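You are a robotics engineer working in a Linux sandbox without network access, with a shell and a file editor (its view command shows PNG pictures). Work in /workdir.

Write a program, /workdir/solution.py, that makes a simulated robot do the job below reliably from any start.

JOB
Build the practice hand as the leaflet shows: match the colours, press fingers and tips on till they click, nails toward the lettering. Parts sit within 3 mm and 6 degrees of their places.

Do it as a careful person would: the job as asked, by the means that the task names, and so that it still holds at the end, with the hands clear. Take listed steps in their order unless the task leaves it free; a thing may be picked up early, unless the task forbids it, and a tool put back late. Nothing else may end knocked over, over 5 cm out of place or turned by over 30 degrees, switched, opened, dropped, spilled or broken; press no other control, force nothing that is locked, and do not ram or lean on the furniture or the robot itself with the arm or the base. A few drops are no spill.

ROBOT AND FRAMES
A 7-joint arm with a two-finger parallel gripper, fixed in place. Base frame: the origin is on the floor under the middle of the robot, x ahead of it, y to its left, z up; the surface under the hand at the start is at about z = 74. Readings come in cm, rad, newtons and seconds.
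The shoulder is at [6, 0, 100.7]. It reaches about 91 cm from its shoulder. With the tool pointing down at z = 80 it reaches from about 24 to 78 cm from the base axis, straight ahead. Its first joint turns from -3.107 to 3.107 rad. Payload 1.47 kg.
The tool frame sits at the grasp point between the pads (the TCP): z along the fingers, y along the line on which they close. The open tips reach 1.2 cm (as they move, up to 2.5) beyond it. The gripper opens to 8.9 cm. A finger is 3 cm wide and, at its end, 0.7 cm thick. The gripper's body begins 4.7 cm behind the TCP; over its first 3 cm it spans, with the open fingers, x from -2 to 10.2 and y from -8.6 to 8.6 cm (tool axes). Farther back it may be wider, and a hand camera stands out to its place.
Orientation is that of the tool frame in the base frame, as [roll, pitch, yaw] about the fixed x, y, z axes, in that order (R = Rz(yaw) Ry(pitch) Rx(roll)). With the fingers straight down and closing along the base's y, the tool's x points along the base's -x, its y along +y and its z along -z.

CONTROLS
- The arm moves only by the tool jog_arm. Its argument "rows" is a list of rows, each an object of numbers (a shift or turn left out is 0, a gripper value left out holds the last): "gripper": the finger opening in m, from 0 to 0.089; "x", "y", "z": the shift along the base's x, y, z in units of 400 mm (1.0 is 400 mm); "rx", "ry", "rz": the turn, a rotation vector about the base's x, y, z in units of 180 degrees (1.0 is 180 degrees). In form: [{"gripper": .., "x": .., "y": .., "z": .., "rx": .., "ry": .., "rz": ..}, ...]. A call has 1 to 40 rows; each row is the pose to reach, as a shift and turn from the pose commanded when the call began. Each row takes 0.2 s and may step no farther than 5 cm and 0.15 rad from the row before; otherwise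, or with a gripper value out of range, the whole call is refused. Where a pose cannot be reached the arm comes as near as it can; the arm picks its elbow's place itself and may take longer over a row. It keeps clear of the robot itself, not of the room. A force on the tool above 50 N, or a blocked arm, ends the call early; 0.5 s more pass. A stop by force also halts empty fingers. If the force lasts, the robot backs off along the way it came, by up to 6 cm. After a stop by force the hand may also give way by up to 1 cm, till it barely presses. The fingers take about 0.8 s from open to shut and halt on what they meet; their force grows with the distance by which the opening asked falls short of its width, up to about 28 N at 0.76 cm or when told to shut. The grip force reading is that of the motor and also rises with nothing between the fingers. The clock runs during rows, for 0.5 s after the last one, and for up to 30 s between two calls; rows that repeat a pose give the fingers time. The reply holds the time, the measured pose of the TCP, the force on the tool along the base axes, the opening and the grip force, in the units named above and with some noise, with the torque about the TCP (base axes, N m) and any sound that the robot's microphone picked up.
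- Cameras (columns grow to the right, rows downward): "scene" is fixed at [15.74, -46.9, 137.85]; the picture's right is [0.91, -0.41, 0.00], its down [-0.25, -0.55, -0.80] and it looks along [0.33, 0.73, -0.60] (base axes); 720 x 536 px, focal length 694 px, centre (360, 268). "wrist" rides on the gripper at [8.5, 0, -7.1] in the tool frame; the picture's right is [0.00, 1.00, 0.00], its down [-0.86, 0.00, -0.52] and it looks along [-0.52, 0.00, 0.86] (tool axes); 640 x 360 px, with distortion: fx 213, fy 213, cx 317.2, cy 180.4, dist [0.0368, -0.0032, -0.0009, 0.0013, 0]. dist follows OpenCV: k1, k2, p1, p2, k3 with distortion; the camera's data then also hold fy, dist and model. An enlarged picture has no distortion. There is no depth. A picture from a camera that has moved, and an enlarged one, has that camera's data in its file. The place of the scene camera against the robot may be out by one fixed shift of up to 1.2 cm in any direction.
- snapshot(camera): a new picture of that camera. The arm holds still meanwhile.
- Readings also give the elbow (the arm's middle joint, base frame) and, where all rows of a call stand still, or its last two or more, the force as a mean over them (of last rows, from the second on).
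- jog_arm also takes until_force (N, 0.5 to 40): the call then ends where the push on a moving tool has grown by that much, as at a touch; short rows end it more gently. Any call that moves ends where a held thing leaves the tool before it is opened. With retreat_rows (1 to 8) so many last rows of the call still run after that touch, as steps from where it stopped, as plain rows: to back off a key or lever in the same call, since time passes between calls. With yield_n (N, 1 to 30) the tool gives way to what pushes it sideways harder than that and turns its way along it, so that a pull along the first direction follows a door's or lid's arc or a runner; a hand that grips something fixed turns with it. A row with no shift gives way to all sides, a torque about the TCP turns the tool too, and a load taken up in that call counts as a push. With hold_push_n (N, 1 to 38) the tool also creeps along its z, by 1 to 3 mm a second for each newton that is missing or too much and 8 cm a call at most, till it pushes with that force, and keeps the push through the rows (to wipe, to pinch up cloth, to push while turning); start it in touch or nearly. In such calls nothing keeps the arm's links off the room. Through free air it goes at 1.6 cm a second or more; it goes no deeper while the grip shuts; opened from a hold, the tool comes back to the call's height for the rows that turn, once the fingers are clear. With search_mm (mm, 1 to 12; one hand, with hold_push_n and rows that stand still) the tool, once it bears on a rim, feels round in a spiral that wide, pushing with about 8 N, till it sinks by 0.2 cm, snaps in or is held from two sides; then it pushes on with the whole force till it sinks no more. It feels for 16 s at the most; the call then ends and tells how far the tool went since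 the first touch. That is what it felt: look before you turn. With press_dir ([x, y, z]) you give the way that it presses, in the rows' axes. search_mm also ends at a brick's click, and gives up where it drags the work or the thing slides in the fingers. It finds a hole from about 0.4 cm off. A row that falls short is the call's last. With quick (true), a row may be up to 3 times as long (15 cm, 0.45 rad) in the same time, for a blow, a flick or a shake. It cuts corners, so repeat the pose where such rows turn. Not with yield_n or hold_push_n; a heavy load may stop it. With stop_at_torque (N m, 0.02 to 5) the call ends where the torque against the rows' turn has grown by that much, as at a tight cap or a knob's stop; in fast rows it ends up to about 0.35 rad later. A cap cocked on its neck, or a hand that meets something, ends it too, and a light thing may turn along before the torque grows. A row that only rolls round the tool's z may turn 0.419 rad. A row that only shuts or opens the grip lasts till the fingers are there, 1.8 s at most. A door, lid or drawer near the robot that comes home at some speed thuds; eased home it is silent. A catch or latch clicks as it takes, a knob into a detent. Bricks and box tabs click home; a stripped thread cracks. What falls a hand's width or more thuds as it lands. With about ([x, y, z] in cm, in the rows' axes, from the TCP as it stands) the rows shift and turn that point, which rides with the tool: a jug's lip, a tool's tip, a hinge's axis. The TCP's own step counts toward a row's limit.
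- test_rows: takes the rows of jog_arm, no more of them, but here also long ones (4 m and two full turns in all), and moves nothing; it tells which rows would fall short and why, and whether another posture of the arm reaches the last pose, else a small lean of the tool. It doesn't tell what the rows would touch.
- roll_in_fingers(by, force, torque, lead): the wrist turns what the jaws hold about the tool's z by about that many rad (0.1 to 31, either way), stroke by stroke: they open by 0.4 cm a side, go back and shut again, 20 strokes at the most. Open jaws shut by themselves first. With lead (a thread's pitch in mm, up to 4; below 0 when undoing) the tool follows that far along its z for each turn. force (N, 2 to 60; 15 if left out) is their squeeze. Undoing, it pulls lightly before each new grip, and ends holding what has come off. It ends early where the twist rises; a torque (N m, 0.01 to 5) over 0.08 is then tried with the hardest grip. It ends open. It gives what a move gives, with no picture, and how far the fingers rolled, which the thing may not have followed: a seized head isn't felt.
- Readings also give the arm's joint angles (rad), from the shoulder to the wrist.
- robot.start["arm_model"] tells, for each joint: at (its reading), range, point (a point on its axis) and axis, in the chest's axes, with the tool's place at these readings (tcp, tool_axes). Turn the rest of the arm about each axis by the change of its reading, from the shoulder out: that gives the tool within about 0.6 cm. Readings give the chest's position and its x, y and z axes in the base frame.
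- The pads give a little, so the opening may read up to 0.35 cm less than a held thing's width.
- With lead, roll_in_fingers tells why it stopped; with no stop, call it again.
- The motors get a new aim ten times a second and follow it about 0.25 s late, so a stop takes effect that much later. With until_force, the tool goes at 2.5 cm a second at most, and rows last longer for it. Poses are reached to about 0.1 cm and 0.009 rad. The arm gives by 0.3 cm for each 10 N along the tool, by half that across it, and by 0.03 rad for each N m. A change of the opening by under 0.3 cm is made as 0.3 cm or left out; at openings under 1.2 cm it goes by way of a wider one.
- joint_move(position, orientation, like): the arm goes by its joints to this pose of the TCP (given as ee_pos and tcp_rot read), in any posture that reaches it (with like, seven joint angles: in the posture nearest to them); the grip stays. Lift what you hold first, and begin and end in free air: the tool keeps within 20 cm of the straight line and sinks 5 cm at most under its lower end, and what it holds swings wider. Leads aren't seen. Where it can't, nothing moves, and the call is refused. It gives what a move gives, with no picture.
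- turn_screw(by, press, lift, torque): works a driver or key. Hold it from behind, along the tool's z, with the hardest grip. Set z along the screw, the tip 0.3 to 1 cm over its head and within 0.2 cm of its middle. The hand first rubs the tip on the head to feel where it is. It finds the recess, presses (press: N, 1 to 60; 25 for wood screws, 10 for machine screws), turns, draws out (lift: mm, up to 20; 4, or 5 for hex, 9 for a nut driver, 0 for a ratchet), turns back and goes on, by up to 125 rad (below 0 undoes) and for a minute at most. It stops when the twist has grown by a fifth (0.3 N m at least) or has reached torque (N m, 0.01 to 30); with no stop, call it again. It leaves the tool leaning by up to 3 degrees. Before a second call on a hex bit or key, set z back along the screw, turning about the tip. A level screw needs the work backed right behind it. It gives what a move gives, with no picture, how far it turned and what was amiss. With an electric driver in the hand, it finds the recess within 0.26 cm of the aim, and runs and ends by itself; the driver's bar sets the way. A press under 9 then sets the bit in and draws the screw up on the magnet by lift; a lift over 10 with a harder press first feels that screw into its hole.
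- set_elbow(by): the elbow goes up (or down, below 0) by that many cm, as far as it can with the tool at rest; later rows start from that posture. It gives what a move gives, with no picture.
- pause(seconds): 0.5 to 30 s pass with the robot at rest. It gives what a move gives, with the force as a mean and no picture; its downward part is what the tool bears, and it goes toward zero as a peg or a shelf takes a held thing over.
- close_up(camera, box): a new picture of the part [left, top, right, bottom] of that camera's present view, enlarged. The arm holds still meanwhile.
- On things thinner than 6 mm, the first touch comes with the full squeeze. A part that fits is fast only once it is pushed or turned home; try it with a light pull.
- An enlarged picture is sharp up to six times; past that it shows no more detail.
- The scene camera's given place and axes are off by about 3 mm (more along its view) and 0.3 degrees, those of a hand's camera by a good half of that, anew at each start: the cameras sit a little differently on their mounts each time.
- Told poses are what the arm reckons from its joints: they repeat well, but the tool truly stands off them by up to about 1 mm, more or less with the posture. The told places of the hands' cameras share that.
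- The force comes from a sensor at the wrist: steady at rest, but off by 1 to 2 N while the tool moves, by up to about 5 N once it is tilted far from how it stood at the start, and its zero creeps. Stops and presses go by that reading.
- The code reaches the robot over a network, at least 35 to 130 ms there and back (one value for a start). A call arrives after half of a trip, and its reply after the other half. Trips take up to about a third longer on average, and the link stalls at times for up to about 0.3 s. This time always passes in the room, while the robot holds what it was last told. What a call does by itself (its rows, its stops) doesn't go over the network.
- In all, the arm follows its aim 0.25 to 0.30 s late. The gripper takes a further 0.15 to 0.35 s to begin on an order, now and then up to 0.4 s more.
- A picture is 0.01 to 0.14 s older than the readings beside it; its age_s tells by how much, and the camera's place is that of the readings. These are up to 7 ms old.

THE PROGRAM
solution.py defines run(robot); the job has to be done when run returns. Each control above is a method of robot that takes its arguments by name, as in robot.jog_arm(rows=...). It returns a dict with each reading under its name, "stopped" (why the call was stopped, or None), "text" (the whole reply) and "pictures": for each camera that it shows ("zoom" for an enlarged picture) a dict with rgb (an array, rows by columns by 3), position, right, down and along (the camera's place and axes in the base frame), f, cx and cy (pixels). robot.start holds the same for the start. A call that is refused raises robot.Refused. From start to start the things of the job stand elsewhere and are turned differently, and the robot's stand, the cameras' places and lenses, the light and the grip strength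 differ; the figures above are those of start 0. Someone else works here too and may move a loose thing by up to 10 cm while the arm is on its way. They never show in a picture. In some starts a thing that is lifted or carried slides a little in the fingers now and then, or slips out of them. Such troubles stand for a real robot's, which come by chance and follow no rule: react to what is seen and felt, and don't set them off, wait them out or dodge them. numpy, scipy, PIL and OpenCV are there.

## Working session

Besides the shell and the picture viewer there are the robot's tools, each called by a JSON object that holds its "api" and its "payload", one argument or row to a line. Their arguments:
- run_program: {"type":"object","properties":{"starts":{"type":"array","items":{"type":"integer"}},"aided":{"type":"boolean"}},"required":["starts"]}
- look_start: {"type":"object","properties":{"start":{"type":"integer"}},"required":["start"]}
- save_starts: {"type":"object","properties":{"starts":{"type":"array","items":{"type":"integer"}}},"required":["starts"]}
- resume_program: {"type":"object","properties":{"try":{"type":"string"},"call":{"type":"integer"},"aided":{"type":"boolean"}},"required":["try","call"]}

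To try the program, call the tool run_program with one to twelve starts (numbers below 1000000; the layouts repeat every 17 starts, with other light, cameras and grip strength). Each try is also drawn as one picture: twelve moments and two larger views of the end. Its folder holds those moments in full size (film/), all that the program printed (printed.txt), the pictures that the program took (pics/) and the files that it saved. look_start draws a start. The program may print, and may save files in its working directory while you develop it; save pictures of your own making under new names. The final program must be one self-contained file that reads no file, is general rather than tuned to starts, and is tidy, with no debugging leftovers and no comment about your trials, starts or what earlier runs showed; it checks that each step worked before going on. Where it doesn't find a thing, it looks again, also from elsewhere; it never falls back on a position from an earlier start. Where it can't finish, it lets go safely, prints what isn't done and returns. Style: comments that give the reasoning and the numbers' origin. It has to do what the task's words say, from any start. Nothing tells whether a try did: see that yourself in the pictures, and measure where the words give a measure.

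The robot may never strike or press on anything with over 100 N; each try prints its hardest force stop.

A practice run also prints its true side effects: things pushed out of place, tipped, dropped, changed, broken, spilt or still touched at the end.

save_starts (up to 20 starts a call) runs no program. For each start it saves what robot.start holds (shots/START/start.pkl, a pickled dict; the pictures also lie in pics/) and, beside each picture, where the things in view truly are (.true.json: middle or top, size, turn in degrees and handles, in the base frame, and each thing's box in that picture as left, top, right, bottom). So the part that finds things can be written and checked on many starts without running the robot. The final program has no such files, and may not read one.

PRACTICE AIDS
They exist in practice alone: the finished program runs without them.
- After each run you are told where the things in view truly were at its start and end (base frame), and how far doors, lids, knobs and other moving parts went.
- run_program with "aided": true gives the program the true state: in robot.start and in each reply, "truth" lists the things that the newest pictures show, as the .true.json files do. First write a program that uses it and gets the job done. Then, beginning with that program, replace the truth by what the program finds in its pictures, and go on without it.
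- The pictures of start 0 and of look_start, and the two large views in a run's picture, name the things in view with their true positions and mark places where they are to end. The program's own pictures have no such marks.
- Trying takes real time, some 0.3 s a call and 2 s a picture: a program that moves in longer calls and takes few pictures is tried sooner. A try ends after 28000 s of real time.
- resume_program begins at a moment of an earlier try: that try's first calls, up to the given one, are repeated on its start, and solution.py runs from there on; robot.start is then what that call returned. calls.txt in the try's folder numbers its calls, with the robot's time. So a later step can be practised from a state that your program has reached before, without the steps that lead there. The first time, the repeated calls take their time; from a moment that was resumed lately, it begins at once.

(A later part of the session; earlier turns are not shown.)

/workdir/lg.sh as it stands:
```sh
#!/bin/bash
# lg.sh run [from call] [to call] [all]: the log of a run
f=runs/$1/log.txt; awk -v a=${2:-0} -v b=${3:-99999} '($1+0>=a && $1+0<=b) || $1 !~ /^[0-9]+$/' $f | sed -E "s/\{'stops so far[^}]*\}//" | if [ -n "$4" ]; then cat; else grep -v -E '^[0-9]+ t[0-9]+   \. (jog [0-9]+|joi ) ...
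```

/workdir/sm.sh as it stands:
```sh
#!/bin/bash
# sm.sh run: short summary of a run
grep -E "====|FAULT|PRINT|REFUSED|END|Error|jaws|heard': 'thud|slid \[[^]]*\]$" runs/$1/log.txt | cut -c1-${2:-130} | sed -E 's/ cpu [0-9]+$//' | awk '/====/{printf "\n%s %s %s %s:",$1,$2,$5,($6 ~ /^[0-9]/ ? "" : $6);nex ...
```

```bash
cd /workdir && for s in 336 337 338 339 340 341 342 343 344 345 346 347; do f=runs/053_start$s/log.txt; echo "== $s pops: $(grep -c "pop" $f) snaps: $(grep -c snap $f) thuds: $(grep -c thud $f)"; grep " pushed " $f | awk '{print $4":"$NF}' | tr '\n' ' '; echo; done
```

```text
== 336 pops: 0 snaps: 10 thuds: 0
14:0 20:0 14:0 20:0 26:1 12:0 14:0 20:0 26:1 14:0 20:1 14:1 14:0 20:1 14:0 20:0 14:0 20:1 12:0 14:0 20:1 12:0 14:0 20:0 26:0 32:1 12:0 14:0 20:1 12:0 14:0 20:0 26:1 
== 337 pops: 0 snaps: 10 thuds: 0
12:0 14:1 14:1 14:0 20:1 14:0 20:0 14:0 20:1 14:0 20:0 14:0 20:0 26:1 14:0 20:1 12:0 14:0 20:0 26:1 12:0 14:0 20:1 12:0 14:0 20:0 26:1 12:0 14:0 20:0 26:0 32:1 
== 338 pops: 0 snaps: 10 thuds: 0
14:1 12:0 14:0 20:0 26:1 14:1 14:0 20:0 14:0 20:0 26:1 14:0 20:0 14:0 20:0 26:1 14:1 12:0 14:0 20:0 26:0 32:1 12:0 14:0 20:0 26:1 12:0 14:0 20:0 26:1 14:0 20:0 26:1 
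== 339 pops: 0 snaps: 10 thuds: 0
12:0 14:1 14:0 20:1 14:0 20:0 14:0 20:0 26:0 32:0 38:0 38:0 14:0 20:0 26:0 32:0 38:0 38:0 12:0 14:0 20:0 14:0 20:0 26:1 14:0 20:0 14:0 20:0 26:1 14:0 20:0 14:0 20:0 26:1 12:0 14:0 20:1 12:0 14:0 20:1 14:0 20:1 14:0 20:1 
== 340 pops: 0 snaps: 10 thuds: 0
14:1 12:0 14:0 20:0 26:1 14:0 20:1 14:1 14:0 20:1 14:0 20:1 12:0 14:0 20:1 12:0 14:0 20:0 26:1 14:0 20:1 12:0 14:0 20:0 26:1 
== 341 pops: 0 snaps: 10 thuds: 0
14:0 20:1 12:0 14:0 20:0 26:1 14:0 20:1 14:0 20:0 14:0 20:0 26:1 14:1 14:0 20:0 14:0 20:1 14:0 20:1 12:0 14:0 20:1 12:0 14:0 20:1 12:0 14:0 20:0 26:1 
== 342 pops: 0 snaps: 10 thuds: 0
14:0 20:1 12:0 14:0 20:0 26:0 32:1 14:1 14:0 20:0 14:0 20:0 26:1 14:0 20:0 14:0 20:0 26:1 14:0 20:0 14:0 20:0 26:1 14:0 20:1 12:0 14:0 20:0 26:0 32:1 12:0 14:0 20:0 26:1 14:1 
== 343 pops: 0 snaps: 10 thuds: 0
14:0 20:1 14:1 14:0 20:1 14:0 20:1 14:0 20:0 14:0 20:0 26:1 14:1 14:1 12:0 14:0 20:1 14:1 12:0 14:0 20:1 
== 344 pops: 0 snaps: 10 thuds: 0
14:0 20:0 14:0 20:0 26:1 14:0 20:1 14:0 20:0 14:0 20:0 26:1 14:1 14:0 20:0 14:0 20:1 14:0 20:0 14:0 20:0 26:0 32:0 38:0 38:0 14:0 20:0 26:0 32:0 38:0 38:0 12:0 14:0 20:0 26:0 32:1 14:0 20:1 14:1 12:0 14:0 20:0 26:1 
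== 345 pops: 0 snaps: 10 thuds: 0
14:0 20:0 14:0 20:0 26:1 12:0 14:0 20:0 26:1 14:0 20:0 14:0 20:0 26:0 32:0 38:1 14:0 20:0 14:0 20:0 26:1 14:1 14:0 20:1 12:0 14:0 20:0 26:1 14:1 12:0 14:0 20:1 12:0 14:0 20:0 26:0 32:0 38:0 38:1 
== 346 pops: 0 snaps: 10 thuds: 0
14:0 20:1 12:0 14:0 20:0 26:1 14:0 20:1 14:0 20:1 14:0 20:0 14:0 20:0 26:1 14:0 20:1 14:0 20:1 14:0 20:1 12:0 14:0 20:1 14:0 20:1 
== 347 pops: 0 snaps: 10 thuds: 0
14:0 20:0 14:0 20:0 26:1 12:0 14:0 20:0 26:1 14:0 20:1 14:0 20:1 14:0 20:0 14:0 20:1 14:0 20:0 14:0 20:0 26:0 32:0 38:0 38:0 14:0 20:1 12:0 14:0 20:0 26:1 12:0 14:0 20:0 26:1 14:0 20:1 
```

```bash
cd /workdir && ./sm.sh 053_start336 | cut -c1-200 | head -120; grep -n "blocked" runs/053_start336/log.txt | cut -c1-200
```

```text
0 t0 ring :
      10 t12 jaws 0.78 [-0.22 -0.28 0.28] [0.01,0.05,0.05]
111 t133 palm :
      135 t165 PRINT Trying again: stopped in row 13: the arm was blocked (arm near the robot's body); the commanded pose is now the mea [-0.00,-0.01,0.01]
182 t233 red finger: [0.21,-0.06,-0.02]
296 t362 red tip: [0.09,-0.01,0.90]
400 t484 orange finger: [0.02,0.01,0.14]
498 t609 green finger: [0.07,0.05,0.15]
566 t692 blue finger: [0.02,0.09,0.10]
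663 t809 purple finger: [0.08,0.06,0.11]
753 t920 orange tip: [0.04,0.11,0.85]
827 t1013 green tip:
      908 t1112 PRINT Trying again: the green tip has slipped from the jaws [0.04,0.07,0.90]
993 t1210 blue tip:
      1044 t1266 PRINT Trying again: the blue tip has slipped from the jaws [0.02,0.05,0.83]
1129 t1373 purple tip:
      1214 t1476 PRINT Trying again: the purple tip has slipped from the jaws
      1280 t1557 PRINT Trying again: the purple tip has slipped from the jaws [0.00,0.08,0.83]
1367 t1662 None :
      1382 t1674 PRINT The hand is built.
      1382 t1674 END
158:135 t165   . jog 13  [-3.05 61.62 77.85] F [-1.3 0.7 -1.7] o 7.37 27.70  stopped in row 13: the arm was blocked (arm near the robot's body) 
159:135 t165 PRINT Trying again: stopped in row 13: the arm was blocked (arm near the robot's body); the commanded pose is now the measured one
```

```bash
cd /workdir && grep -n " pushed 38" runs/053_start339/log.txt | head; a=$(grep " pushed 38" runs/053_start339/log.txt | head -1 | awk '{print $1}'); ./lg.sh 053_start339 $((a-28)) $((a+75)) | cut -c1-170
```

```text
466:393 t422 pushed 38 [18.11 58.41 93.86] 0
468:394 t423 pushed 38 [18.07 58.15 93.85] 0
496:414 t444 pushed 38 [18.20 58.41 93.83] 0
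498:415 t445 pushed 38 [18.21 58.14 93.81] 0
365 t387   . pau  {'seconds': 0.5} [49.52 30.13 79.11] F [0.4 0.7 -0.9] o 1.91 28.00   
366 t387 held orange finger q 0.97 slid [-0.03 0.01 0.01] turned [-0.2 -0.1 -1.7] T(0) d[0.04 -0.01 -0.00] tilt 0/0 yaw 94/119
366 t387   == step orange finger 4 cpu 35
367 t390   . jog 9  [32.69 45.33 81.62] F [0.6 0.3 -0.7] o 1.91 27.80   
368 t392   . jog 9  [18.06 58.39 92.90] F [0.2 0.6 -0.2] o 1.91 27.80   
369 t393   . pau  {'seconds': 0.5} [18.09 58.35 92.88] F [0.5 0.6 -0.3] o 1.91 27.80   
370 t393 held orange finger q 0.89 slid [-0.01 0.01 0.00] turned [-0.3 0.1 -0.5] T(0) d[0.01 0.01 -0.04] tilt 0/0 yaw 90/114
372 t395   . jog 5 {'until_force': 5.0} [18.11 58.38 90.76] F [0.1 0.4 -0.3] o 1.91 27.90   
373 t396   . pau  {'seconds': 0.5} [18.11 58.37 90.78] F [0.0 0.3 -0.6] o 1.91 27.40   
374 t398   . jog 7 {'until_force': 5.0} [18.15 58.35 89.49] F [0.2 0.4 0.5] o 1.91 28.40  stopped in row 7: FORCE 
374 t398 slid [0.04 -0.01 0.14]
375 t400   . jog 5 {'hold_push_n': 14, 'yield_n': 2} [18.15 58.33 89.46] F [0.2 -3.2 13.6] o 1.91 27.80 [-0.22 0.00 -0.01]  
375 t400 pushed 14 [18.15 58.33 89.46] 0
376 t401   . jog 5 {'hold_push_n': 20, 'yield_n': 2} [18.17 58.26 89.41] F [-0.2 -3.3 18.8] o 1.91 27.80 [-0.09 0.03 -0.01]  
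376 t401 pushed 20 [18.17 58.26 89.41] 0
377 t402   . jog 1  [18.14 58.23 89.42] F [0.5 -1.8 13.6] o 1.91 28.00   
378 t403   . jog 1  [18.16 58.24 89.42] F [0.5 -0.9 9.0] o 1.91 28.30   
379 t404   . jog 1  [18.10 58.26 89.44] F [0.9 0.1 5.0] o 1.91 27.70   
379 t404 eased [-0.05 -0.09 -0.05] 0
380 t405   . jog 1  [18.09 58.26 89.44] F [0.3 0.4 -0.5] o 2.92 0.00   
381 t407   . jog 4  [18.02 58.23 95.01] F [0.5 0.5 -0.4] o 2.92 0.00   
381 t407   == step orange finger 5 cpu 35
382 t408   . pau  {'seconds': 0.5} [18.03 58.23 94.98] F [0.7 0.7 -0.3] o 2.92 0.00   
384 t408 confirm orange finger q 0.94 v1 moved [-0.06 -0.08 0.01] 0.3 T(0) d[0.07 -0.07 -0.16] tilt 0/0 yaw 89/113
384 t408 seated orange finger [-0.07 0.05 0.01] [-0.3 -0.2 0.1] T(0) d[0.07 -0.07 -0.16] tilt 0/0 yaw 89/113
385 t409   . jog 2  [18.04 58.23 97.06] F [0.1 0.4 -0.4] o 2.92 0.00   
386 t410   . jog 1  [18.02 58.24 97.04] F [0.1 0.6 -0.7] o 0.00 21.70   
387 t411   . jog 1  [18.08 58.19 95.99] F [0.1 0.6 -0.6] o 0.00 22.40   
388 t414   . jog 9 {'until_force': 4.0} [18.12 58.25 93.99] F [0.6 0.2 0.4] o 0.00 22.30  stopped in row 9: FORCE 
389 t415   . jog 5 {'hold_push_n': 14, 'yield_n': 2} [18.10 58.44 93.91] F [-0.5 -0.9 13.2] o 0.00 21.40 [-0.07 0.02 0.00]  
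389 t415 pushed 14 [18.10 58.44 93.91] 0
390 t417   . jog 5 {'hold_push_n': 20, 'yield_n': 2} [18.10 58.56 93.91] F [-0.6 -1.9 20.7] o 0.00 22.50 [-0.12 0.03 0.00]  
390 t417 pushed 20 [18.10 58.56 93.91] 0
391 t418   . jog 5 {'hold_push_n': 26, 'yield_n': 2} [18.11 58.57 93.90] F [-0.8 -2.9 25.6] o 0.00 22.10 [-0.14 0.02 0.01]  
391 t418 pushed 26 [18.11 58.57 93.90] 0
392 t420   . jog 5 {'hold_push_n': 32, 'yield_n': 2} [18.13 58.51 93.88] F [-0.6 -2.9 31.7] o 0.00 21.80 [-0.09 0.08 0.01]  
392 t420 pushed 32 [18.13 58.51 93.88] 0
393 t422   . jog 5 {'hold_push_n': 38, 'yield_n': 2} [18.11 58.41 93.86] F [-0.6 -3.5 37.9] o 0.00 21.70 [-0.08 0.08 0.01]  
393 t422 pushed 38 [18.11 58.41 93.86] 0
394 t423   . jog 5 {'hold_push_n': 38, 'yield_n': 2} [18.07 58.15 93.85] F [-0.6 -3.3 37.3] o 0.00 22.00 [-0.06 0.04 0.00]  
394 t423 pushed 38 [18.07 58.15 93.85] 0
395 t424   . jog 1  [18.08 58.13 93.84] F [-0.6 -2.4 32.7] o 0.00 21.60   
396 t425   . jog 1  [18.10 58.21 93.86] F [-0.4 -2.1 27.3] o 0.00 22.10   
397 t426   . jog 1  [18.10 58.14 93.86] F [-0.3 -1.8 21.5] o 0.00 22.20   
398 t426   . jog 1  [18.10 58.13 93.86] F [-0.1 -1.1 15.2] o 0.00 21.40   
399 t427   . jog 1  [18.12 58.18 93.92] F [0.2 -0.3 10.6] o 0.00 22.40   
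400 t428   . jog 1  [18.13 58.13 93.95] F [0.4 0.0 6.6] o 0.00 22.30   
401 t429   . jog 1  [18.15 58.23 93.96] F [0.2 -0.5 4.8] o 0.00 21.90   
401 t429 eased [0.03 -0.02 -0.03] 0
402 t430   . jog 2  [18.13 58.15 95.56] F [0.6 0.2 -0.7] o 0.00 21.60   
402 t430   == step orange finger 6 cpu 36
403 t431   . pau  {'seconds': 0.5} [18.15 58.14 95.57] F [0.5 0.3 -0.5] o 0.00 21.50   
405 t431 confirm orange finger q 0.95 v1 moved [-0.01 -0.04 0.01] 0.3 T(0) d[0.02 -0.03 -0.16] tilt 0/0 yaw 89/112
405 t431 seated orange finger [-0.04 -0.01 0.01] [-0.3 -0.1 0.1] T(0) d[0.02 -0.03 -0.16] tilt 0/0 yaw 89/112
406 t432   . jog 2  [18.03 58.12 97.61] F [0.3 0.4 -0.5] o 0.00 21.90   
407 t433   . jog 1  [18.05 58.11 97.56] F [0.2 0.3 -0.5] o 0.00 21.40   
408 t433   . jog 1  [18.09 58.31 96.02] F [0.4 0.7 0.3] o 0.00 21.40   
409 t436   . jog 9 {'until_force': 4.0} [18.08 58.31 93.99] F [0.1 0.3 0.6] o 0.00 21.70  stopped in row 9: FORCE 
410 t437   . jog 5 {'hold_push_n': 14, 'yield_n': 2} [18.14 58.47 93.89] F [0.2 -1.0 12.6] o 0.00 22.30 [-0.03 0.00 -0.01]  
410 t437 pushed 14 [18.14 58.47 93.89] 0
411 t439   . jog 5 {'hold_push_n': 20, 'yield_n': 2} [18.18 58.61 93.90] F [0.0 -2.0 20.5] o 0.00 21.80 [-0.11 0.02 -0.03]  
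411 t439 pushed 20 [18.18 58.61 93.90] 0
412 t440   . jog 5 {'hold_push_n': 26, 'yield_n': 2} [18.18 58.62 93.89] F [0.1 -2.0 25.7] o 0.00 21.50 [-0.22 0.01 -0.01]  
412 t440 pushed 26 [18.18 58.62 93.89] 0
413 t442   . jog 5 {'hold_push_n': 32, 'yield_n': 2} [18.15 58.49 93.87] F [0.4 -2.8 32.4] o 0.00 21.90 [-0.23 -0.01 -0.01]  
413 t442 pushed 32 [18.15 58.49 93.87] 0
414 t444   . jog 5 {'hold_push_n': 38, 'yield_n': 2} [18.20 58.41 93.83] F [0.6 -3.8 38.1] o 0.00 22.10 [-0.23 -0.03 -0.02]  
414 t444 pushed 38 [18.20 58.41 93.83] 0
415 t445   . jog 5 {'hold_push_n': 38, 'yield_n': 2} [18.21 58.14 93.81] F [0.3 -3.5 38.3] o 0.00 21.90 [-0.24 -0.09 -0.01]  
415 t445 pushed 38 [18.21 58.14 93.81] 0
416 t446   . jog 1  [18.12 58.15 93.83] F [1.0 -2.6 32.6] o 0.00 22.20   
417 t447   . jog 1  [17.99 58.18 93.82] F [0.4 -2.8 26.5] o 0.00 22.00   {'heard': 'snap'}
418 t448   . jog 1  [18.02 58.23 93.84] F [-0.1 -2.5 20.1] o 0.00 21.60   
419 t448   . jog 1  [18.03 58.19 93.84] F [0.1 -1.4 15.0] o 0.00 22.20   
420 t449   . jog 1  [18.09 58.25 93.86] F [-0.4 -0.4 8.8] o 0.00 21.80   
421 t450   . jog 1  [18.06 58.23 93.86] F [0.3 -0.3 6.4] o 0.00 21.80   
422 t451   . jog 1  [18.07 58.32 93.87] F [-0.3 -0.3 3.9] o 0.00 22.00   
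422 t451 eased [-0.01 0.01 -0.12] 1
423 t452   . jog 2  [18.07 58.22 95.58] F [0.0 0.6 -0.1] o 0.00 21.70   
423 t452   == step orange finger 7 cpu 36
424 t453   . pau  {'seconds': 0.5} [18.07 58.23 95.54] F [0.2 0.9 0.0] o 0.00 21.90   
426 t453 confirm orange finger q 0.95 v1 moved [-0.05 0.02 -0.00] 0.2 T(0) d[-0.02 0.03 -0.07] tilt 0/0 yaw 89/113
426 t453 seated orange finger [0.02 0.04 -0.00] [-0.2 0.1 0.0] T(0) d[-0.02 0.03 -0.07] tilt 0/0 yaw 89/113
426 t453 ==== build green finger 1 cpu 36
427 t457   . jog 13  [19.75 44.65 94.87] F [-0.1 0.7 -0.4] o 0.00 22.30   
428 t460   . jog 13  [19.74 34.42 88.63] F [0.4 0.4 -0.7] o 0.00 21.50   
429 t461   . pau  {'seconds': 0.5} [19.74 34.41 88.65] F [0.4 0.5 -0.1] o 0.00 21.50   
433 t462   . jog 3  [22.91 27.85 88.54] F [0.4 0.4 0.1] o 0.00 22.00   
434 t463   . pau  {'seconds': 0.5} [22.91 27.85 88.52] F [0.2 0.6 -0.1] o 0.00 22.10   
437 t463 confirm green finger q 0.96 v2 moved [0.06 -0.01 -0.05] 1.9 T(0) d[-0.02 -0.01 -0.03] tilt 91/91 yaw -152/29
437 t463 grasp green finger stand merit 0.53 lean 31 camz -0.51 w 1.90 open 3.10 q [0.9 -0.0 -0.0 2.8 1.3 0.5 0.8]
438 t466   . jog 1  [22.91 27.86 88.53] F [0.3 0.8 -0.1] o 3.08 0.10   
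439 t468   . jog 6  [22.55 29.02 79.95] F [0.9 0.9 -0.4] o 3.08 0.00   
439 t468  travelled 6 [0.9 -0.1 -0.0 2.8 1.1 0.5 0.9] [0.5 -0.0 -0.5 0.0 -0.1 -0.1 0.0]
440 t469   . pau  {'seconds': 0.5} [22.51 29.06 79.96] F [0.5 0.8 -0.4] o 3.08 0.20   
441 t469 confirm green finger q 0.95 v1 moved [0.05 0.02 0.04] 2.1 T(0) d[0.02 0.01 0.01] tilt 91/91 yaw -152/29
441 t469 grasp green finger stand merit 0.53 lean 31 camz -0.51 w 1.90 open 3.10 q [0.9 -0.0 -0.0 2.8 1.3 0.5 0.8]
442 t470   . jog 1  [22.51 29.06 79.96] F [0.4 0.9 -0.2] o 3.08 0.00   
443 t472   . jog 7 {'until_force': 4.0} [22.47 29.04 76.93] F [0.5 0.5 -0.2] o 3.08 0.10   
444 t474   . jog 1  [22.48 29.05 76.93] F [0.5 0.8 -0.1] o 1.87 27.60   
445 t475   . jog 2  [22.49 29.06 78.93] F [0.3 0.8 -1.0] o 1.87 27.60   
446 t476   . pau  {'seconds': 0.5} [22.53 29.07 78.91] F [0.4 0.6 -0.8] o 1.87 28.40   
447 t476 held green finger q 0.96 slid [0.02 0.00 0.00] turned [0.1 0.1 -0.2] T(0) d[0.06 -0.10 -0.02] tilt 90/91 yaw -152/29
447 t476   == step green finger 2 cpu 39
448 t479   . jog 9  [32.84 25.06 79.33] F [0.5 0.6 -0.4] o 1.87 27.90   
449 t480   . set  {'by': 2.61166664367029} [32.82 25.09 79.34] F [0.4 0.6 -0.6] o 1.87 28.10   {'out of reach, approached as far as the arm can': 'row 1'}
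449 t480 elbow 0.61 [0.39 0.06 -0.40 0.00 0.15 -0.01 -0.12]
450 t482   . jog 8  [40.29 22.18 78.76] F [0.1 0.2 -0.4] o 1.83 27.50   
450 t482  travelled 17 [1.1 0.4 -0.0 2.4 -1.3 1.1 2.7] [0.9 0.2 -0.9 0.1 0.4 -0.4 -0.2]
451 t483   . pau  {'seconds': 0.5} [40.28 22.23 78.77] F [0.1 0.4 -1.0] o 1.83 27.80   
452 t483 held green finger q 0.97 slid [-0.01 -0.00 0.01] turned [-0.4 -0.1 0.3] T(0) d[0.00 0.01 -0.01] tilt 1/1 yaw -151/12
453 t484   . jog 2 {'until_force': 5.0} [40.43 22.19 78.20] F [1.0 0.9 -0.2] o 1.83 27.90   
454 t486   . jog 11 {'until_force': 3.0} [40.44 22.17 76.74] F [0.1 0.4 0.3] o 1.83 27.90  stopped in row 7: FORCE 
454 t486 set down [0.08 -0.03 0.02]
455 t488   . jog 1  [40.44 22.17 76.74] F [0.0 0.0 -0.4] o 2.85 0.00   
456 t489   . jog 4  [40.38 22.11 83.72] F [0.5 0.0 -0.4] o 2.89 0.00   
456 t489   == step green finger 3 cpu 40
457 t490   . set  {'by': 3.805932176715231} [40.39 22.16 83.70] F [0.3 0.4 -0.8] o 2.89 0.00   {'out of reach, approached as far as the arm can': 'row 1'}
457 t490 elbow 1.81 [0.56 0.07 -0.57 0.01 0.10 -0.13 -0.05]
458 t493   . jog 11  [30.20 38.27 86.43] F [0.3 0.4 -0.7] o 2.85 0.10   
459 t496   . jog 10  [18.08 52.56 94.51] F [0.1 0.5 -0.5] o 2.89 0.10   
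460 t497   . pau  {'seconds': 0.5} [18.05 52.57 94.55] F [0.1 0.4 -0.2] o 2.85 0.10   
463 t500   . jog 13  [35.57 20.93 90.97] F [0.5 0.8 -0.6] o 2.89 0.10   
463 t500  travelled 13 [0.7 -0.4 0.0 2.7 -0.2 0.7 0.8] [0.4 -0.0 -0.4 -0.0 -0.2 0.0 0.2]
464 t501   . pau  {'seconds': 0.5} [35.57 20.96 90.96] F [0.2 0.7 -0.4] o 2.89 0.00   
467 t501 confirm green finger q 1.00 v1 moved [0.05 0.05 0.02] 2.7 T(0) d[0.02 0.01 0.07] tilt 0/0 yaw -153/13
467 t501 confirm orange tip q 0.56 v1 moved [0.03 -0.09 0.12] 6.2 T(0) d[-0.01 -0.12 0.05] tilt 92/92 yaw 134/139
467 t501 grasp green finger fit merit -0.43 lean 0 camz 0.00 w 1.90 open 3.10 q [0.6 0.2 -0.0 2.4 0.0 0.5 0.6]
468 t503   . jog 1  [35.57 20.96 90.97] F [0.1 0.6 -0.1] o 3.16 0.00   
```

```bash
cd /workdir && for s in 344 347 345; do a=$(grep " pushed 38" runs/053_start$s/log.txt | head -1 | awk '{print $1}'); echo "== $s"; ./lg.sh 053_start$s $((a-22)) $((a+36)) all | grep -E "hold_push|until_force|snap|eased|====|seated|jog 1  .* F .* [0-9]{2}\.[0-9]\] " | cut -c1-160; done
```

```text
== 344
689 t811   . jog 13 {'until_force': 5.0} [21.21 54.63 90.34] F [0.4 0.0 -0.5] o 1.77 28.60   
691 t814   . jog 7 {'until_force': 5.0} [21.24 54.62 89.05] F [0.3 -1.6 4.0] o 1.77 28.30   
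692 t816   . jog 5 {'hold_push_n': 14, 'yield_n': 2} [21.29 54.56 89.02] F [0.3 -2.6 13.5] o 1.77 27.90 [-0.11 0.09 0.01]  
693 t817   . jog 5 {'hold_push_n': 20, 'yield_n': 2} [21.33 54.51 88.99] F [0.4 -4.0 20.5] o 1.77 27.60 [-0.11 0.11 0.01]  
694 t818   . jog 1  [21.27 54.50 89.00] F [2.1 -1.1 13.3] o 1.77 27.60   
697 t820 eased [-0.06 -0.05 -0.02] 0
702 t824 seated purple finger [0.01 -0.01 -0.01] [0.1 0.1 0.0] T(0) d[0.09 -0.07 -0.16] tilt 0/0 yaw -62/-61
706 t831   . jog 12 {'until_force': 4.0} [21.36 54.27 92.64] F [0.2 -0.1 0.6] o 0.00 22.00  stopped in row 12: FORCE 
707 t832   . jog 5 {'hold_push_n': 14, 'yield_n': 2} [21.47 54.44 92.51] F [0.0 -1.8 13.8] o 0.00 22.20 [0.00 0.12 0.00]  
708 t834   . jog 5 {'hold_push_n': 20, 'yield_n': 2} [21.42 54.48 92.50] F [0.1 -2.4 19.5] o 0.00 22.00 [0.00 0.11 0.03]  
709 t836   . jog 5 {'hold_push_n': 26, 'yield_n': 2} [21.48 54.42 92.48] F [0.0 -3.3 25.5] o 0.00 22.20 [0.03 0.14 0.03]  
710 t837   . jog 5 {'hold_push_n': 32, 'yield_n': 2} [21.53 54.35 92.45] F [0.4 -3.8 30.8] o 0.00 21.50 [0.06 0.11 0.02]  
711 t839   . jog 5 {'hold_push_n': 38, 'yield_n': 2} [21.64 54.20 92.44] F [0.6 -4.7 36.7] o 0.00 22.20 [0.05 0.16 0.04]  
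712 t840   . jog 5 {'hold_push_n': 38, 'yield_n': 2} [21.68 53.96 92.40] F [1.3 -3.9 37.8] o 0.00 22.60 [0.07 0.19 0.01]  
713 t841   . jog 1  [21.43 54.09 92.44] F [2.3 -3.7 32.0] o 0.00 22.20   
714 t842   . jog 1  [21.33 54.21 92.45] F [2.0 -2.8 26.6] o 0.00 22.10   
715 t843   . jog 1  [21.29 54.10 92.47] F [1.6 -1.4 19.8] o 0.00 21.40   
716 t844   . jog 1  [21.24 54.21 92.49] F [1.3 -0.8 14.2] o 0.00 22.30   
719 t846 eased [-0.06 -0.05 -0.03] 0
723 t848 seated purple finger [-0.02 0.03 -0.01] [0.0 -0.0 -0.0] T(0) d[0.12 -0.11 -0.16] tilt 0/0 yaw -62/-59
727 t854   . jog 12 {'until_force': 4.0} [21.40 54.29 92.63] F [0.3 0.2 0.1] o 0.00 22.10  stopped in row 12: FORCE 
728 t856   . jog 5 {'hold_push_n': 14, 'yield_n': 2} [21.43 54.50 92.56] F [-0.1 -1.9 13.9] o 0.00 21.60 [0.04 0.11 0.00]  
729 t857   . jog 5 {'hold_push_n': 20, 'yield_n': 2} [21.46 54.50 92.54] F [-0.1 -2.5 19.6] o 0.00 21.70 [0.02 0.13 0.00]  
730 t859   . jog 5 {'hold_push_n': 26, 'yield_n': 2} [21.53 54.45 92.49] F [0.2 -3.2 25.9] o 0.00 22.30 [0.02 0.13 0.00]  
731 t861   . jog 5 {'hold_push_n': 32, 'yield_n': 2} [21.63 54.39 92.46] F [0.8 -3.7 31.0] o 0.00 21.70 [0.06 0.13 0.00]  
732 t862   . jog 5 {'hold_push_n': 38, 'yield_n': 2} [21.69 54.22 92.44] F [0.9 -4.5 37.3] o 0.00 21.80 [0.02 0.15 0.02]  
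733 t864   . jog 5 {'hold_push_n': 38, 'yield_n': 2} [21.78 54.08 92.42] F [1.0 -3.8 38.2] o 0.00 22.10 [0.07 0.19 0.01]  
734 t865   . jog 1  [21.53 54.10 92.39] F [3.1 -3.0 32.0] o 0.00 22.40   {'heard': 'snap'}
735 t866   . jog 1  [21.41 54.21 92.41] F [3.6 -1.7 25.9] o 0.00 21.60   
736 t866   . jog 1  [21.32 54.12 92.45] F [3.3 -1.1 20.6] o 0.00 22.20   
737 t867   . jog 1  [21.32 54.19 92.47] F [2.5 -1.0 14.7] o 0.00 21.70   
740 t870 eased [-0.01 -0.02 -0.12] 1
744 t872 seated purple finger [-0.07 0.04 -0.01] [0.0 -0.0 -0.1] T(0) d[0.01 0.03 -0.06] tilt 0/0 yaw -62/-60
744 t872 ==== build orange tip 1 cpu 76
== 347
572 t664   . jog 13 {'until_force': 5.0} [16.58 51.85 90.41] F [-0.3 -0.7 0.3] o 1.76 28.10   
574 t668   . jog 7 {'until_force': 5.0} [16.60 51.89 89.12] F [0.2 -0.2 0.6] o 1.76 27.80  stopped in row 7: FORCE 
575 t669   . jog 5 {'hold_push_n': 14, 'yield_n': 2} [16.55 51.91 89.07] F [0.0 -2.8 11.6] o 1.76 28.00 [0.00 0.00 0.00]  
576 t671   . jog 5 {'hold_push_n': 20, 'yield_n': 2} [16.48 51.87 89.01] F [-0.9 -4.1 20.3] o 1.76 28.20 [0.01 -0.02 0.00]  
577 t672   . jog 1  [16.56 51.86 89.03] F [-1.8 -1.2 12.0] o 1.76 27.80   
579 t673 eased [-0.01 -0.06 -0.06] 0
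584 t677 seated purple finger [-0.01 0.03 -0.01] [0.1 0.1 -0.0] T(0) d[-0.10 -0.07 -0.16] tilt 0/0 yaw -130/173
588 t684   . jog 12 {'until_force': 4.0} [16.35 51.59 92.63] F [-0.2 -0.7 0.7] o 0.00 22.00  stopped in row 12: FORCE 
589 t686   . jog 5 {'hold_push_n': 14, 'yield_n': 2} [16.35 51.85 92.54] F [-0.8 -1.7 13.3] o 0.00 21.90 [0.11 -0.04 0.00]  
590 t687   . jog 5 {'hold_push_n': 20, 'yield_n': 2} [16.36 51.90 92.53] F [-1.0 -2.2 19.2] o 0.00 22.00 [0.09 -0.04 -0.01]  
591 t689   . jog 5 {'hold_push_n': 26, 'yield_n': 2} [16.30 51.90 92.51] F [-1.3 -3.4 24.8] o 0.00 22.40 [0.15 -0.09 -0.02]  
592 t690   . jog 5 {'hold_push_n': 32, 'yield_n': 2} [16.23 51.83 92.49] F [-1.9 -4.1 32.1] o 0.00 21.80 [0.14 -0.16 -0.03]  
593 t692   . jog 5 {'hold_push_n': 38, 'yield_n': 2} [16.11 51.68 92.45] F [-2.7 -4.4 37.4] o 0.00 21.70 [0.17 -0.15 -0.03]  
594 t694   . jog 5 {'hold_push_n': 38, 'yield_n': 2} [15.97 51.43 92.42] F [-2.1 -5.0 37.6] o 0.00 22.20 [0.09 -0.15 -0.04]  
595 t694   . jog 1  [16.15 51.50 92.44] F [-3.3 -3.6 32.4] o 0.00 22.40   
596 t695   . jog 1  [16.42 51.51 92.46] F [-3.2 -1.7 25.8] o 0.00 21.50   {'heard': 'snap'}
597 t696   . jog 1  [16.29 51.39 92.42] F [-2.8 -1.4 17.8] o 0.00 21.90   
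598 t697   . jog 1  [16.39 51.49 92.48] F [-2.5 -0.9 12.9] o 0.00 21.90   
600 t698 eased [0.00 -0.11 -0.13] 1
604 t700 seated purple finger [-0.10 0.02 -0.01] [-0.0 -0.1 -0.0] T(0) d[-0.04 0.00 -0.06] tilt 0/0 yaw -130/173
604 t700 ==== build orange tip 1 cpu 51
621 t715   . jog 7 {'until_force': 4.0} [31.43 28.67 77.68] F [-1.1 -0.5 -0.1] o 3.08 0.00  stopped in row 7: FORCE 
== 345
343 t396   . jog 5 {'until_force': 5.0} [28.22 58.28 90.69] F [-0.2 -0.7 -0.5] o 1.89 28.40   
345 t399   . jog 7 {'until_force': 5.0} [28.10 58.29 89.51] F [-0.1 -0.8 0.7] o 1.89 27.70  stopped in row 7: FORCE 
346 t400   . jog 5 {'hold_push_n': 14, 'yield_n': 2} [28.02 58.31 89.48] F [-1.5 -3.0 13.0] o 1.89 27.70 [0.11 -0.03 0.01]  
347 t402   . jog 5 {'hold_push_n': 20, 'yield_n': 2} [27.99 58.28 89.46] F [-1.9 -3.4 18.4] o 1.89 28.00 [0.08 0.03 0.00]  
348 t403   . jog 1  [27.97 58.19 89.47] F [-1.9 -1.1 11.8] o 1.89 27.80   
351 t405 eased [0.05 -0.06 0.01] 0
356 t409 seated orange finger [-0.09 -0.09 0.02] [-0.2 -0.4 0.1] T(0) d[-0.02 -0.09 -0.14] tilt 1/0 yaw 51/-141
360 t416   . jog 9 {'until_force': 4.0} [28.05 58.20 94.10] F [0.2 -0.7 1.1] o 0.00 21.50  stopped in row 9: FORCE 
361 t417   . jog 5 {'hold_push_n': 14, 'yield_n': 2} [28.07 58.33 94.03] F [-0.3 -2.0 13.7] o 0.00 21.60 [0.05 0.01 0.01]  
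362 t419   . jog 5 {'hold_push_n': 20, 'yield_n': 2} [28.12 58.38 94.02] F [-1.0 -2.8 19.4] o 0.00 22.00 [0.04 -0.04 -0.01]  
363 t420   . jog 5 {'hold_push_n': 26, 'yield_n': 2} [28.06 58.39 94.00] F [-0.9 -3.5 25.5] o 0.00 22.10 [0.02 0.00 0.00]  
364 t422   . jog 5 {'hold_push_n': 32, 'yield_n': 2} [28.00 58.33 93.97] F [-1.5 -4.4 31.8] o 0.00 22.50 [0.05 -0.03 0.00]  
365 t424   . jog 5 {'hold_push_n': 38, 'yield_n': 2} [27.84 58.22 93.91] F [-2.5 -5.8 37.3] o 0.00 22.00 [-0.01 -0.06 -0.01]  {'heard': 'snap'}
366 t425   . jog 1  [27.96 58.13 93.92] F [-3.0 -3.8 31.8] o 0.00 22.30   
367 t425   . jog 1  [28.01 58.14 93.93] F [-3.2 -3.1 26.1] o 0.00 21.80   
368 t426   . jog 1  [28.01 58.10 93.94] F [-3.1 -2.2 20.2] o 0.00 21.80   
369 t427   . jog 1  [28.08 58.12 93.96] F [-2.4 -1.5 14.9] o 0.00 21.90   
372 t430 eased [0.00 -0.03 -0.11] 1
376 t432 seated orange finger [0.02 -0.01 0.01] [-0.1 -0.0 0.1] T(0) d[0.00 0.05 -0.05] tilt 0/0 yaw 51/-140
376 t432 ==== build green finger 1 cpu 36
393 t452   . jog 7 {'until_force': 4.0} [45.36 58.42 77.44] F [0.1 -0.8 0.1] o 3.07 0.10   
```

```bash
cd /workdir && ./lg.sh 053_start336 111 182 all | cut -c1-200 | head -110
```

```text
111 t133 confirm ring q 0.84 v1 moved [-0.01 -0.01 0.00] 0.4 T(0) d[0.03 0.02 0.02] tilt 0/0 yaw 155/155
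111 t133 seated ring [0.01 0.01 0.00] [-0.1 0.0 -0.4] T(0) d[0.03 0.02 0.02] tilt 0/0 yaw 155/155
111 t133 ==== build palm 1 cpu 29
112 t137   . jog 11  [16.42 60.94 87.24] F [-0.6 -0.2 -0.3] o 6.75 0.00   
113 t139   . jog 10  [7.66 63.03 91.39] F [-0.6 0.3 -0.1] o 6.75 0.10   
114 t142   . jog 10  [-0.76 63.43 95.88] F [0.0 -0.1 -0.3] o 6.75 0.00   
114 t142 cfm travelled 31 [1.5 0.6 0.2 1.2 -0.1 1.3 -2.7] [-0.2 0.0 0.3 0.0 -0.2 0.0 0.1]
115 t143   . pau  {'seconds': 0.5} [-0.77 63.47 95.95] F [-0.2 0.1 -0.2] o 6.75 0.10   
119 t144   . jog 1  [-0.78 63.48 95.95] F [-0.1 -0.3 -0.2] o 6.75 0.00   
119 t144 cfm travelled 1 [1.5 0.6 0.2 1.2 -0.1 1.3 -2.7] [-0.2 0.0 0.3 -0.0 -0.2 0.0 0.1]
120 t145   . pau  {'seconds': 0.5} [-0.78 63.47 95.95] F [-0.4 -0.1 0.1] o 6.75 0.10   
123 t145 cfm palm q 0.98 v2 moved [0.11 -0.04 -0.07] 1.2 T(0) d[0.06 0.07 0.08] tilt 93/94 yaw 164/164
123 t145 grasp palm stand merit -1.09 lean 3 camz -0.05 w 7.40 open 8.80 q [1.5 0.8 0.2 1.6 -0.2 0.8 -2.6]
124 t147   . jog 1  [-0.78 63.47 95.95] F [-0.2 -0.2 -0.1] o 8.76 0.00   
125 t150   . jog 9  [-2.87 61.71 79.03] F [-0.7 0.0 0.5] o 8.76 0.10   
125 t150 cfm travelled 9 [1.5 0.7 0.2 1.6 -0.2 0.8 -2.6] [-0.2 0.0 0.2 -0.0 -0.2 0.0 0.1]
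126 t151   . pau  {'seconds': 0.5} [-2.88 61.70 78.99] F [-0.5 -0.2 -0.2] o 8.76 0.20   
127 t151 cfm palm q 0.92 v1 moved [-0.04 -0.03 -0.01] 0.8 T(0) d[0.02 0.04 0.07] tilt 94/94 yaw 164/164
127 t151 grasp palm stand merit -1.66 lean 4 camz 0.07 w 7.40 open 8.80 q [1.5 0.8 0.2 1.4 -0.1 0.9 -2.7]
128 t152   . jog 1  [-2.97 61.64 79.08] F [-0.5 -0.1 0.1] o 8.76 0.10   
129 t154   . jog 7 {'until_force': 4.0} [-2.89 61.68 76.12] F [-0.3 -0.3 0.0] o 8.76 0.10   
130 t156   . jog 1  [-2.90 61.70 76.16] F [-0.5 -0.1 0.1] o 7.37 27.20   
131 t157   . jog 2  [-2.91 61.65 78.14] F [-0.6 -0.2 -1.7] o 7.37 27.70   
132 t158   . pau  {'seconds': 0.5} [-2.89 61.65 78.17] F [-0.1 -0.2 -1.7] o 7.37 27.60   
133 t158 held palm q 0.96 slid [-0.01 -0.02 -0.00] turned [-0.2 -0.0 -0.1] T(0) d[0.02 0.00 0.09] tilt 94/94 yaw 164/164
133 t158   == step palm 2 cpu 30
134 t161   . set  {'by': 2.7474199974235347} [-2.90 61.66 78.18] F [-0.2 0.1 -1.6] o 7.37 28.10   {'out of reach, approached as far as the arm can': 'row 1'}
134 t161 elbow 0.75 [-0.09 0.02 0.12 -0.01 -0.10 0.01 0.06]
135 t165   . jog 13  [-3.05 61.62 77.85] F [-1.3 0.7 -1.7] o 7.37 27.70  stopped in row 13: the arm was blocked (arm near the robot's body) 
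135 t165 PRINT Trying again: stopped in row 13: the arm was blocked (arm near the robot's body); the commanded pose is now the measured one
135 t165   == step palm 3 cpu 32
136 t168   . jog 2  [-2.93 61.66 79.94] F [-1.1 0.8 -1.6] o 7.37 27.70   
137 t172   . jog 14  [-2.94 61.66 86.42] F [-1.5 1.1 -1.0] o 7.37 27.40   
138 t175   . jog 13  [11.12 73.09 90.58] F [-2.6 1.1 -0.6] o 7.37 27.30   
138 t175 cfm travelled 27 [1.6 1.1 0.4 1.3 -2.1 1.7 2.3] [0.2 -0.0 -0.2 -0.0 0.2 -0.1 0.0]
139 t176   . pau  {'seconds': 0.5} [11.10 73.06 90.60] F [-2.6 1.5 -0.6] o 7.37 28.00   
140 t176 held palm q 0.94 slid [-0.00 -0.02 0.04] turned [0.1 0.4 0.2] T(0) d[-0.03 0.06 0.10] tilt 0/1 yaw -60/-60
141 t177   . jog 1 {'until_force': 5.0} [11.20 73.04 90.70] F [-2.6 1.8 -0.6] o 7.37 27.30   
142 t182   . jog 22 {'until_force': 3.0} [11.22 73.04 85.69] F [-2.8 1.9 0.7] o 7.37 27.20  stopped in row 19: FORCE 
142 t182 set down [0.05 0.01 0.04]
143 t183   . jog 1  [11.22 73.04 85.69] F [-3.0 1.8 0.9] o 8.36 0.10   
144 t184   . jog 2  [11.28 73.01 87.62] F [-2.3 1.2 0.6] o 8.36 0.00   
144 t184   == step palm 4 cpu 35
145 t187   . jog 13  [20.95 60.06 89.59] F [-0.5 0.8 -0.2] o 8.36 0.00   
146 t188   . set  {'by': 2.6850016983623135} [20.97 60.06 89.56] F [-0.8 1.0 0.1] o 8.36 0.00   {'out of reach, approached as far as the arm can': 'row 1'}
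146 t188 elbow 0.69 [-0.14 0.03 0.22 -0.02 -0.13 0.08 0.05]
147 t191   . jog 12  [16.13 61.40 86.53] F [-0.5 0.0 0.3] o 8.36 0.00   
147 t191  travelled 25 [1.5 0.6 -0.1 1.5 -0.0 1.1 1.9] [-0.5 0.1 0.6 -0.0 -0.4 0.1 0.2]
148 t192   . pau  {'seconds': 0.5} [16.11 61.40 86.53] F [-0.3 0.1 0.1] o 8.36 0.00   
149 t192 cfm base q 0.89 v1 moved [0.06 -0.01 -0.02] 0.2 T(0) d[0.10 0.01 -0.01] tilt 0/0 yaw 156/156
150 t192 cfm base q 0.91 v1 moved [0.00 0.00 0.00] 0.2 T(0) d[0.10 0.01 -0.00] tilt 0/0 yaw 156/156
151 t194   . set  {'by': 3.07668225731247} [16.11 61.41 86.52] F [-0.7 -0.1 -0.1] o 8.36 0.00   {'out of reach, approached as far as the arm can': 'row 1'}
151 t194 elbow 1.08 [-0.18 0.03 0.24 -0.01 -0.16 0.03 0.09]
152 t196   . jog 11  [15.65 65.90 93.76] F [-0.9 0.0 -0.2] o 8.36 0.00   
153 t198   . set  {'by': 3.3802585994166776} [15.61 65.94 93.81] F [-0.8 0.0 0.3] o 8.36 0.00   {'out of reach, approached as far as the arm can': 'row 1'}
153 t198 elbow 1.38 [-0.17 0.04 0.26 -0.01 -0.18 0.02 0.10]
154 t200   . jog 10  [14.43 68.92 100.88] F [-0.8 0.0 -0.4] o 8.36 0.10   
154 t200  travelled 21 [1.4 0.7 0.1 1.0 0.1 1.2 -0.7] [-0.3 0.1 0.6 -0.0 -0.4 0.0 0.2]
155 t201   . pau  {'seconds': 0.5} [14.42 68.92 100.91] F [-1.1 0.0 0.1] o 8.36 0.10   
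158 t201 cfm palm q 0.97 v1 moved [-0.03 -0.03 -0.01] 0.4 T(0) d[-0.08 0.03 -0.03] tilt 0/0 yaw -60/-60
158 t201 grasp palm fit merit -0.77 lean 10 camz 0.17 w 3.20 open 4.80 q [1.4 1.0 0.1 0.9 0.0 1.1 -0.7]
159 t204   . jog 1  [14.42 68.92 100.92] F [-0.9 0.1 0.0] o 4.75 0.00   
160 t205   . set  {'by': 3.232201565507509} [14.43 68.94 100.96] F [-1.2 0.2 0.4] o 4.75 0.10   {'out of reach, approached as far as the arm can': 'row 1'}
160 t205 elbow 1.23 [-0.15 0.03 0.27 -0.00 -0.19 0.00 0.08]
161 t207   . jog 7  [12.03 73.41 88.27] F [-0.8 0.1 0.0] o 4.75 0.00   
161 t207  travelled 7 [1.4 1.0 0.0 0.8 0.1 1.2 -0.7] [-0.1 0.0 0.3 0.0 -0.3 0.0 0.1]
162 t208   . pau  {'seconds': 0.5} [12.05 73.41 88.26] F [-0.8 0.0 0.2] o 4.75 0.10   
163 t208 cfm palm q 0.91 v1 moved [0.04 0.00 -0.01] 0.1 T(0) d[-0.04 0.04 -0.04] tilt 0/0 yaw -60/-60
163 t208 grasp palm fit merit -0.77 lean 10 camz 0.17 w 3.20 open 4.80 q [1.4 1.0 0.1 0.9 0.0 1.1 -0.7]
164 t209   . jog 1  [12.12 73.49 88.26] F [-0.4 0.0 0.4] o 4.75 0.10   
165 t212   . jog 13 {'until_force': 4.0} [12.11 73.47 82.22] F [-0.5 0.4 -0.1] o 4.75 0.00   
166 t214   . jog 1  [12.11 73.48 82.23] F [-0.6 0.3 0.0] o 3.08 27.70   
167 t215   . jog 2  [12.04 73.51 84.25] F [-1.2 -0.2 -1.2] o 3.08 27.50   
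168 t216   . pau  {'seconds': 0.5} [12.11 73.50 84.27] F [-1.0 0.2 -1.3] o 3.08 28.10   
169 t216 held palm q 0.92 slid [0.01 -0.03 -0.01] turned [0.2 0.1 0.1] T(0) d[-0.03 0.08 0.01] tilt 0/0 yaw -60/-60
169 t216   == step palm 5 cpu 36
170 t220   . jog 11  [17.88 65.32 85.12] F [-0.5 0.5 -1.1] o 3.08 27.70   
171 t222   . jog 11  [23.37 57.78 88.18] F [-0.3 0.0 -1.6] o 3.08 27.70   
171 t222 cfm travelled 22 [1.4 0.6 -0.1 1.5 -0.1 1.1 1.8] [0.1 0.0 -0.1 -0.0 0.1 0.0 -0.0]
172 t224   . pau  {'seconds': 0.5} [23.38 57.79 88.19] F [-0.2 0.2 -1.6] o 3.08 27.70   
173 t224 held palm q 0.91 slid [0.01 -0.01 -0.00] turned [0.1 0.0 -0.1] T(0) d[0.02 0.08 0.02] tilt 0/1 yaw 156/156
174 t224 cfm base q 1.00 v1 moved [-0.03 0.05 0.00] 0.0 T(0) d[0.07 0.06 0.00] tilt 0/0 yaw 156/156
175 t225   . jog 3 {'until_force': 5.0} [23.29 57.91 87.15] F [-0.4 -0.2 -1.0] o 3.08 28.10   
176 t226   . pau  {'seconds': 0.5} [23.30 57.91 87.15] F [-0.4 0.0 -1.0] o 3.08 27.60   
177 t229   . jog 11 {'until_force': 5.0} [23.34 57.85 84.63] F [-0.5 0.2 0.3] o 3.08 27.80  stopped in row 11: FORCE 
177 t229 slid [-0.00 -0.01 0.01]
177 t229 eased [0.00 0.00 0.00] 0
178 t230   . jog 1  [23.34 57.85 84.63] F [-0.4 0.0 0.2] o 4.20 0.00   
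179 t232   . jog 4  [23.33 57.76 90.56] F [-1.0 0.2 0.3] o 4.20 0.20   
179 t232   == step palm 6 cpu 36
180 t233   . pau  {'seconds': 0.5} [23.33 57.79 90.57] F [-0.8 0.2 0.4] o 4.20 0.00   
182 t233 cfm palm q 0.92 v1 moved [-0.03 0.01 -0.00] 0.2 T(0) d[0.05 -0.02 0.04] tilt 0/0 yaw 156/156
182 t233 seated palm [0.03 0.00 -0.00] [-0.0 0.1 0.1] T(0) d[0.05 -0.02 0.04] tilt 0/0 yaw 156/156
182 t233 ==== build red finger 1 cpu 37
```

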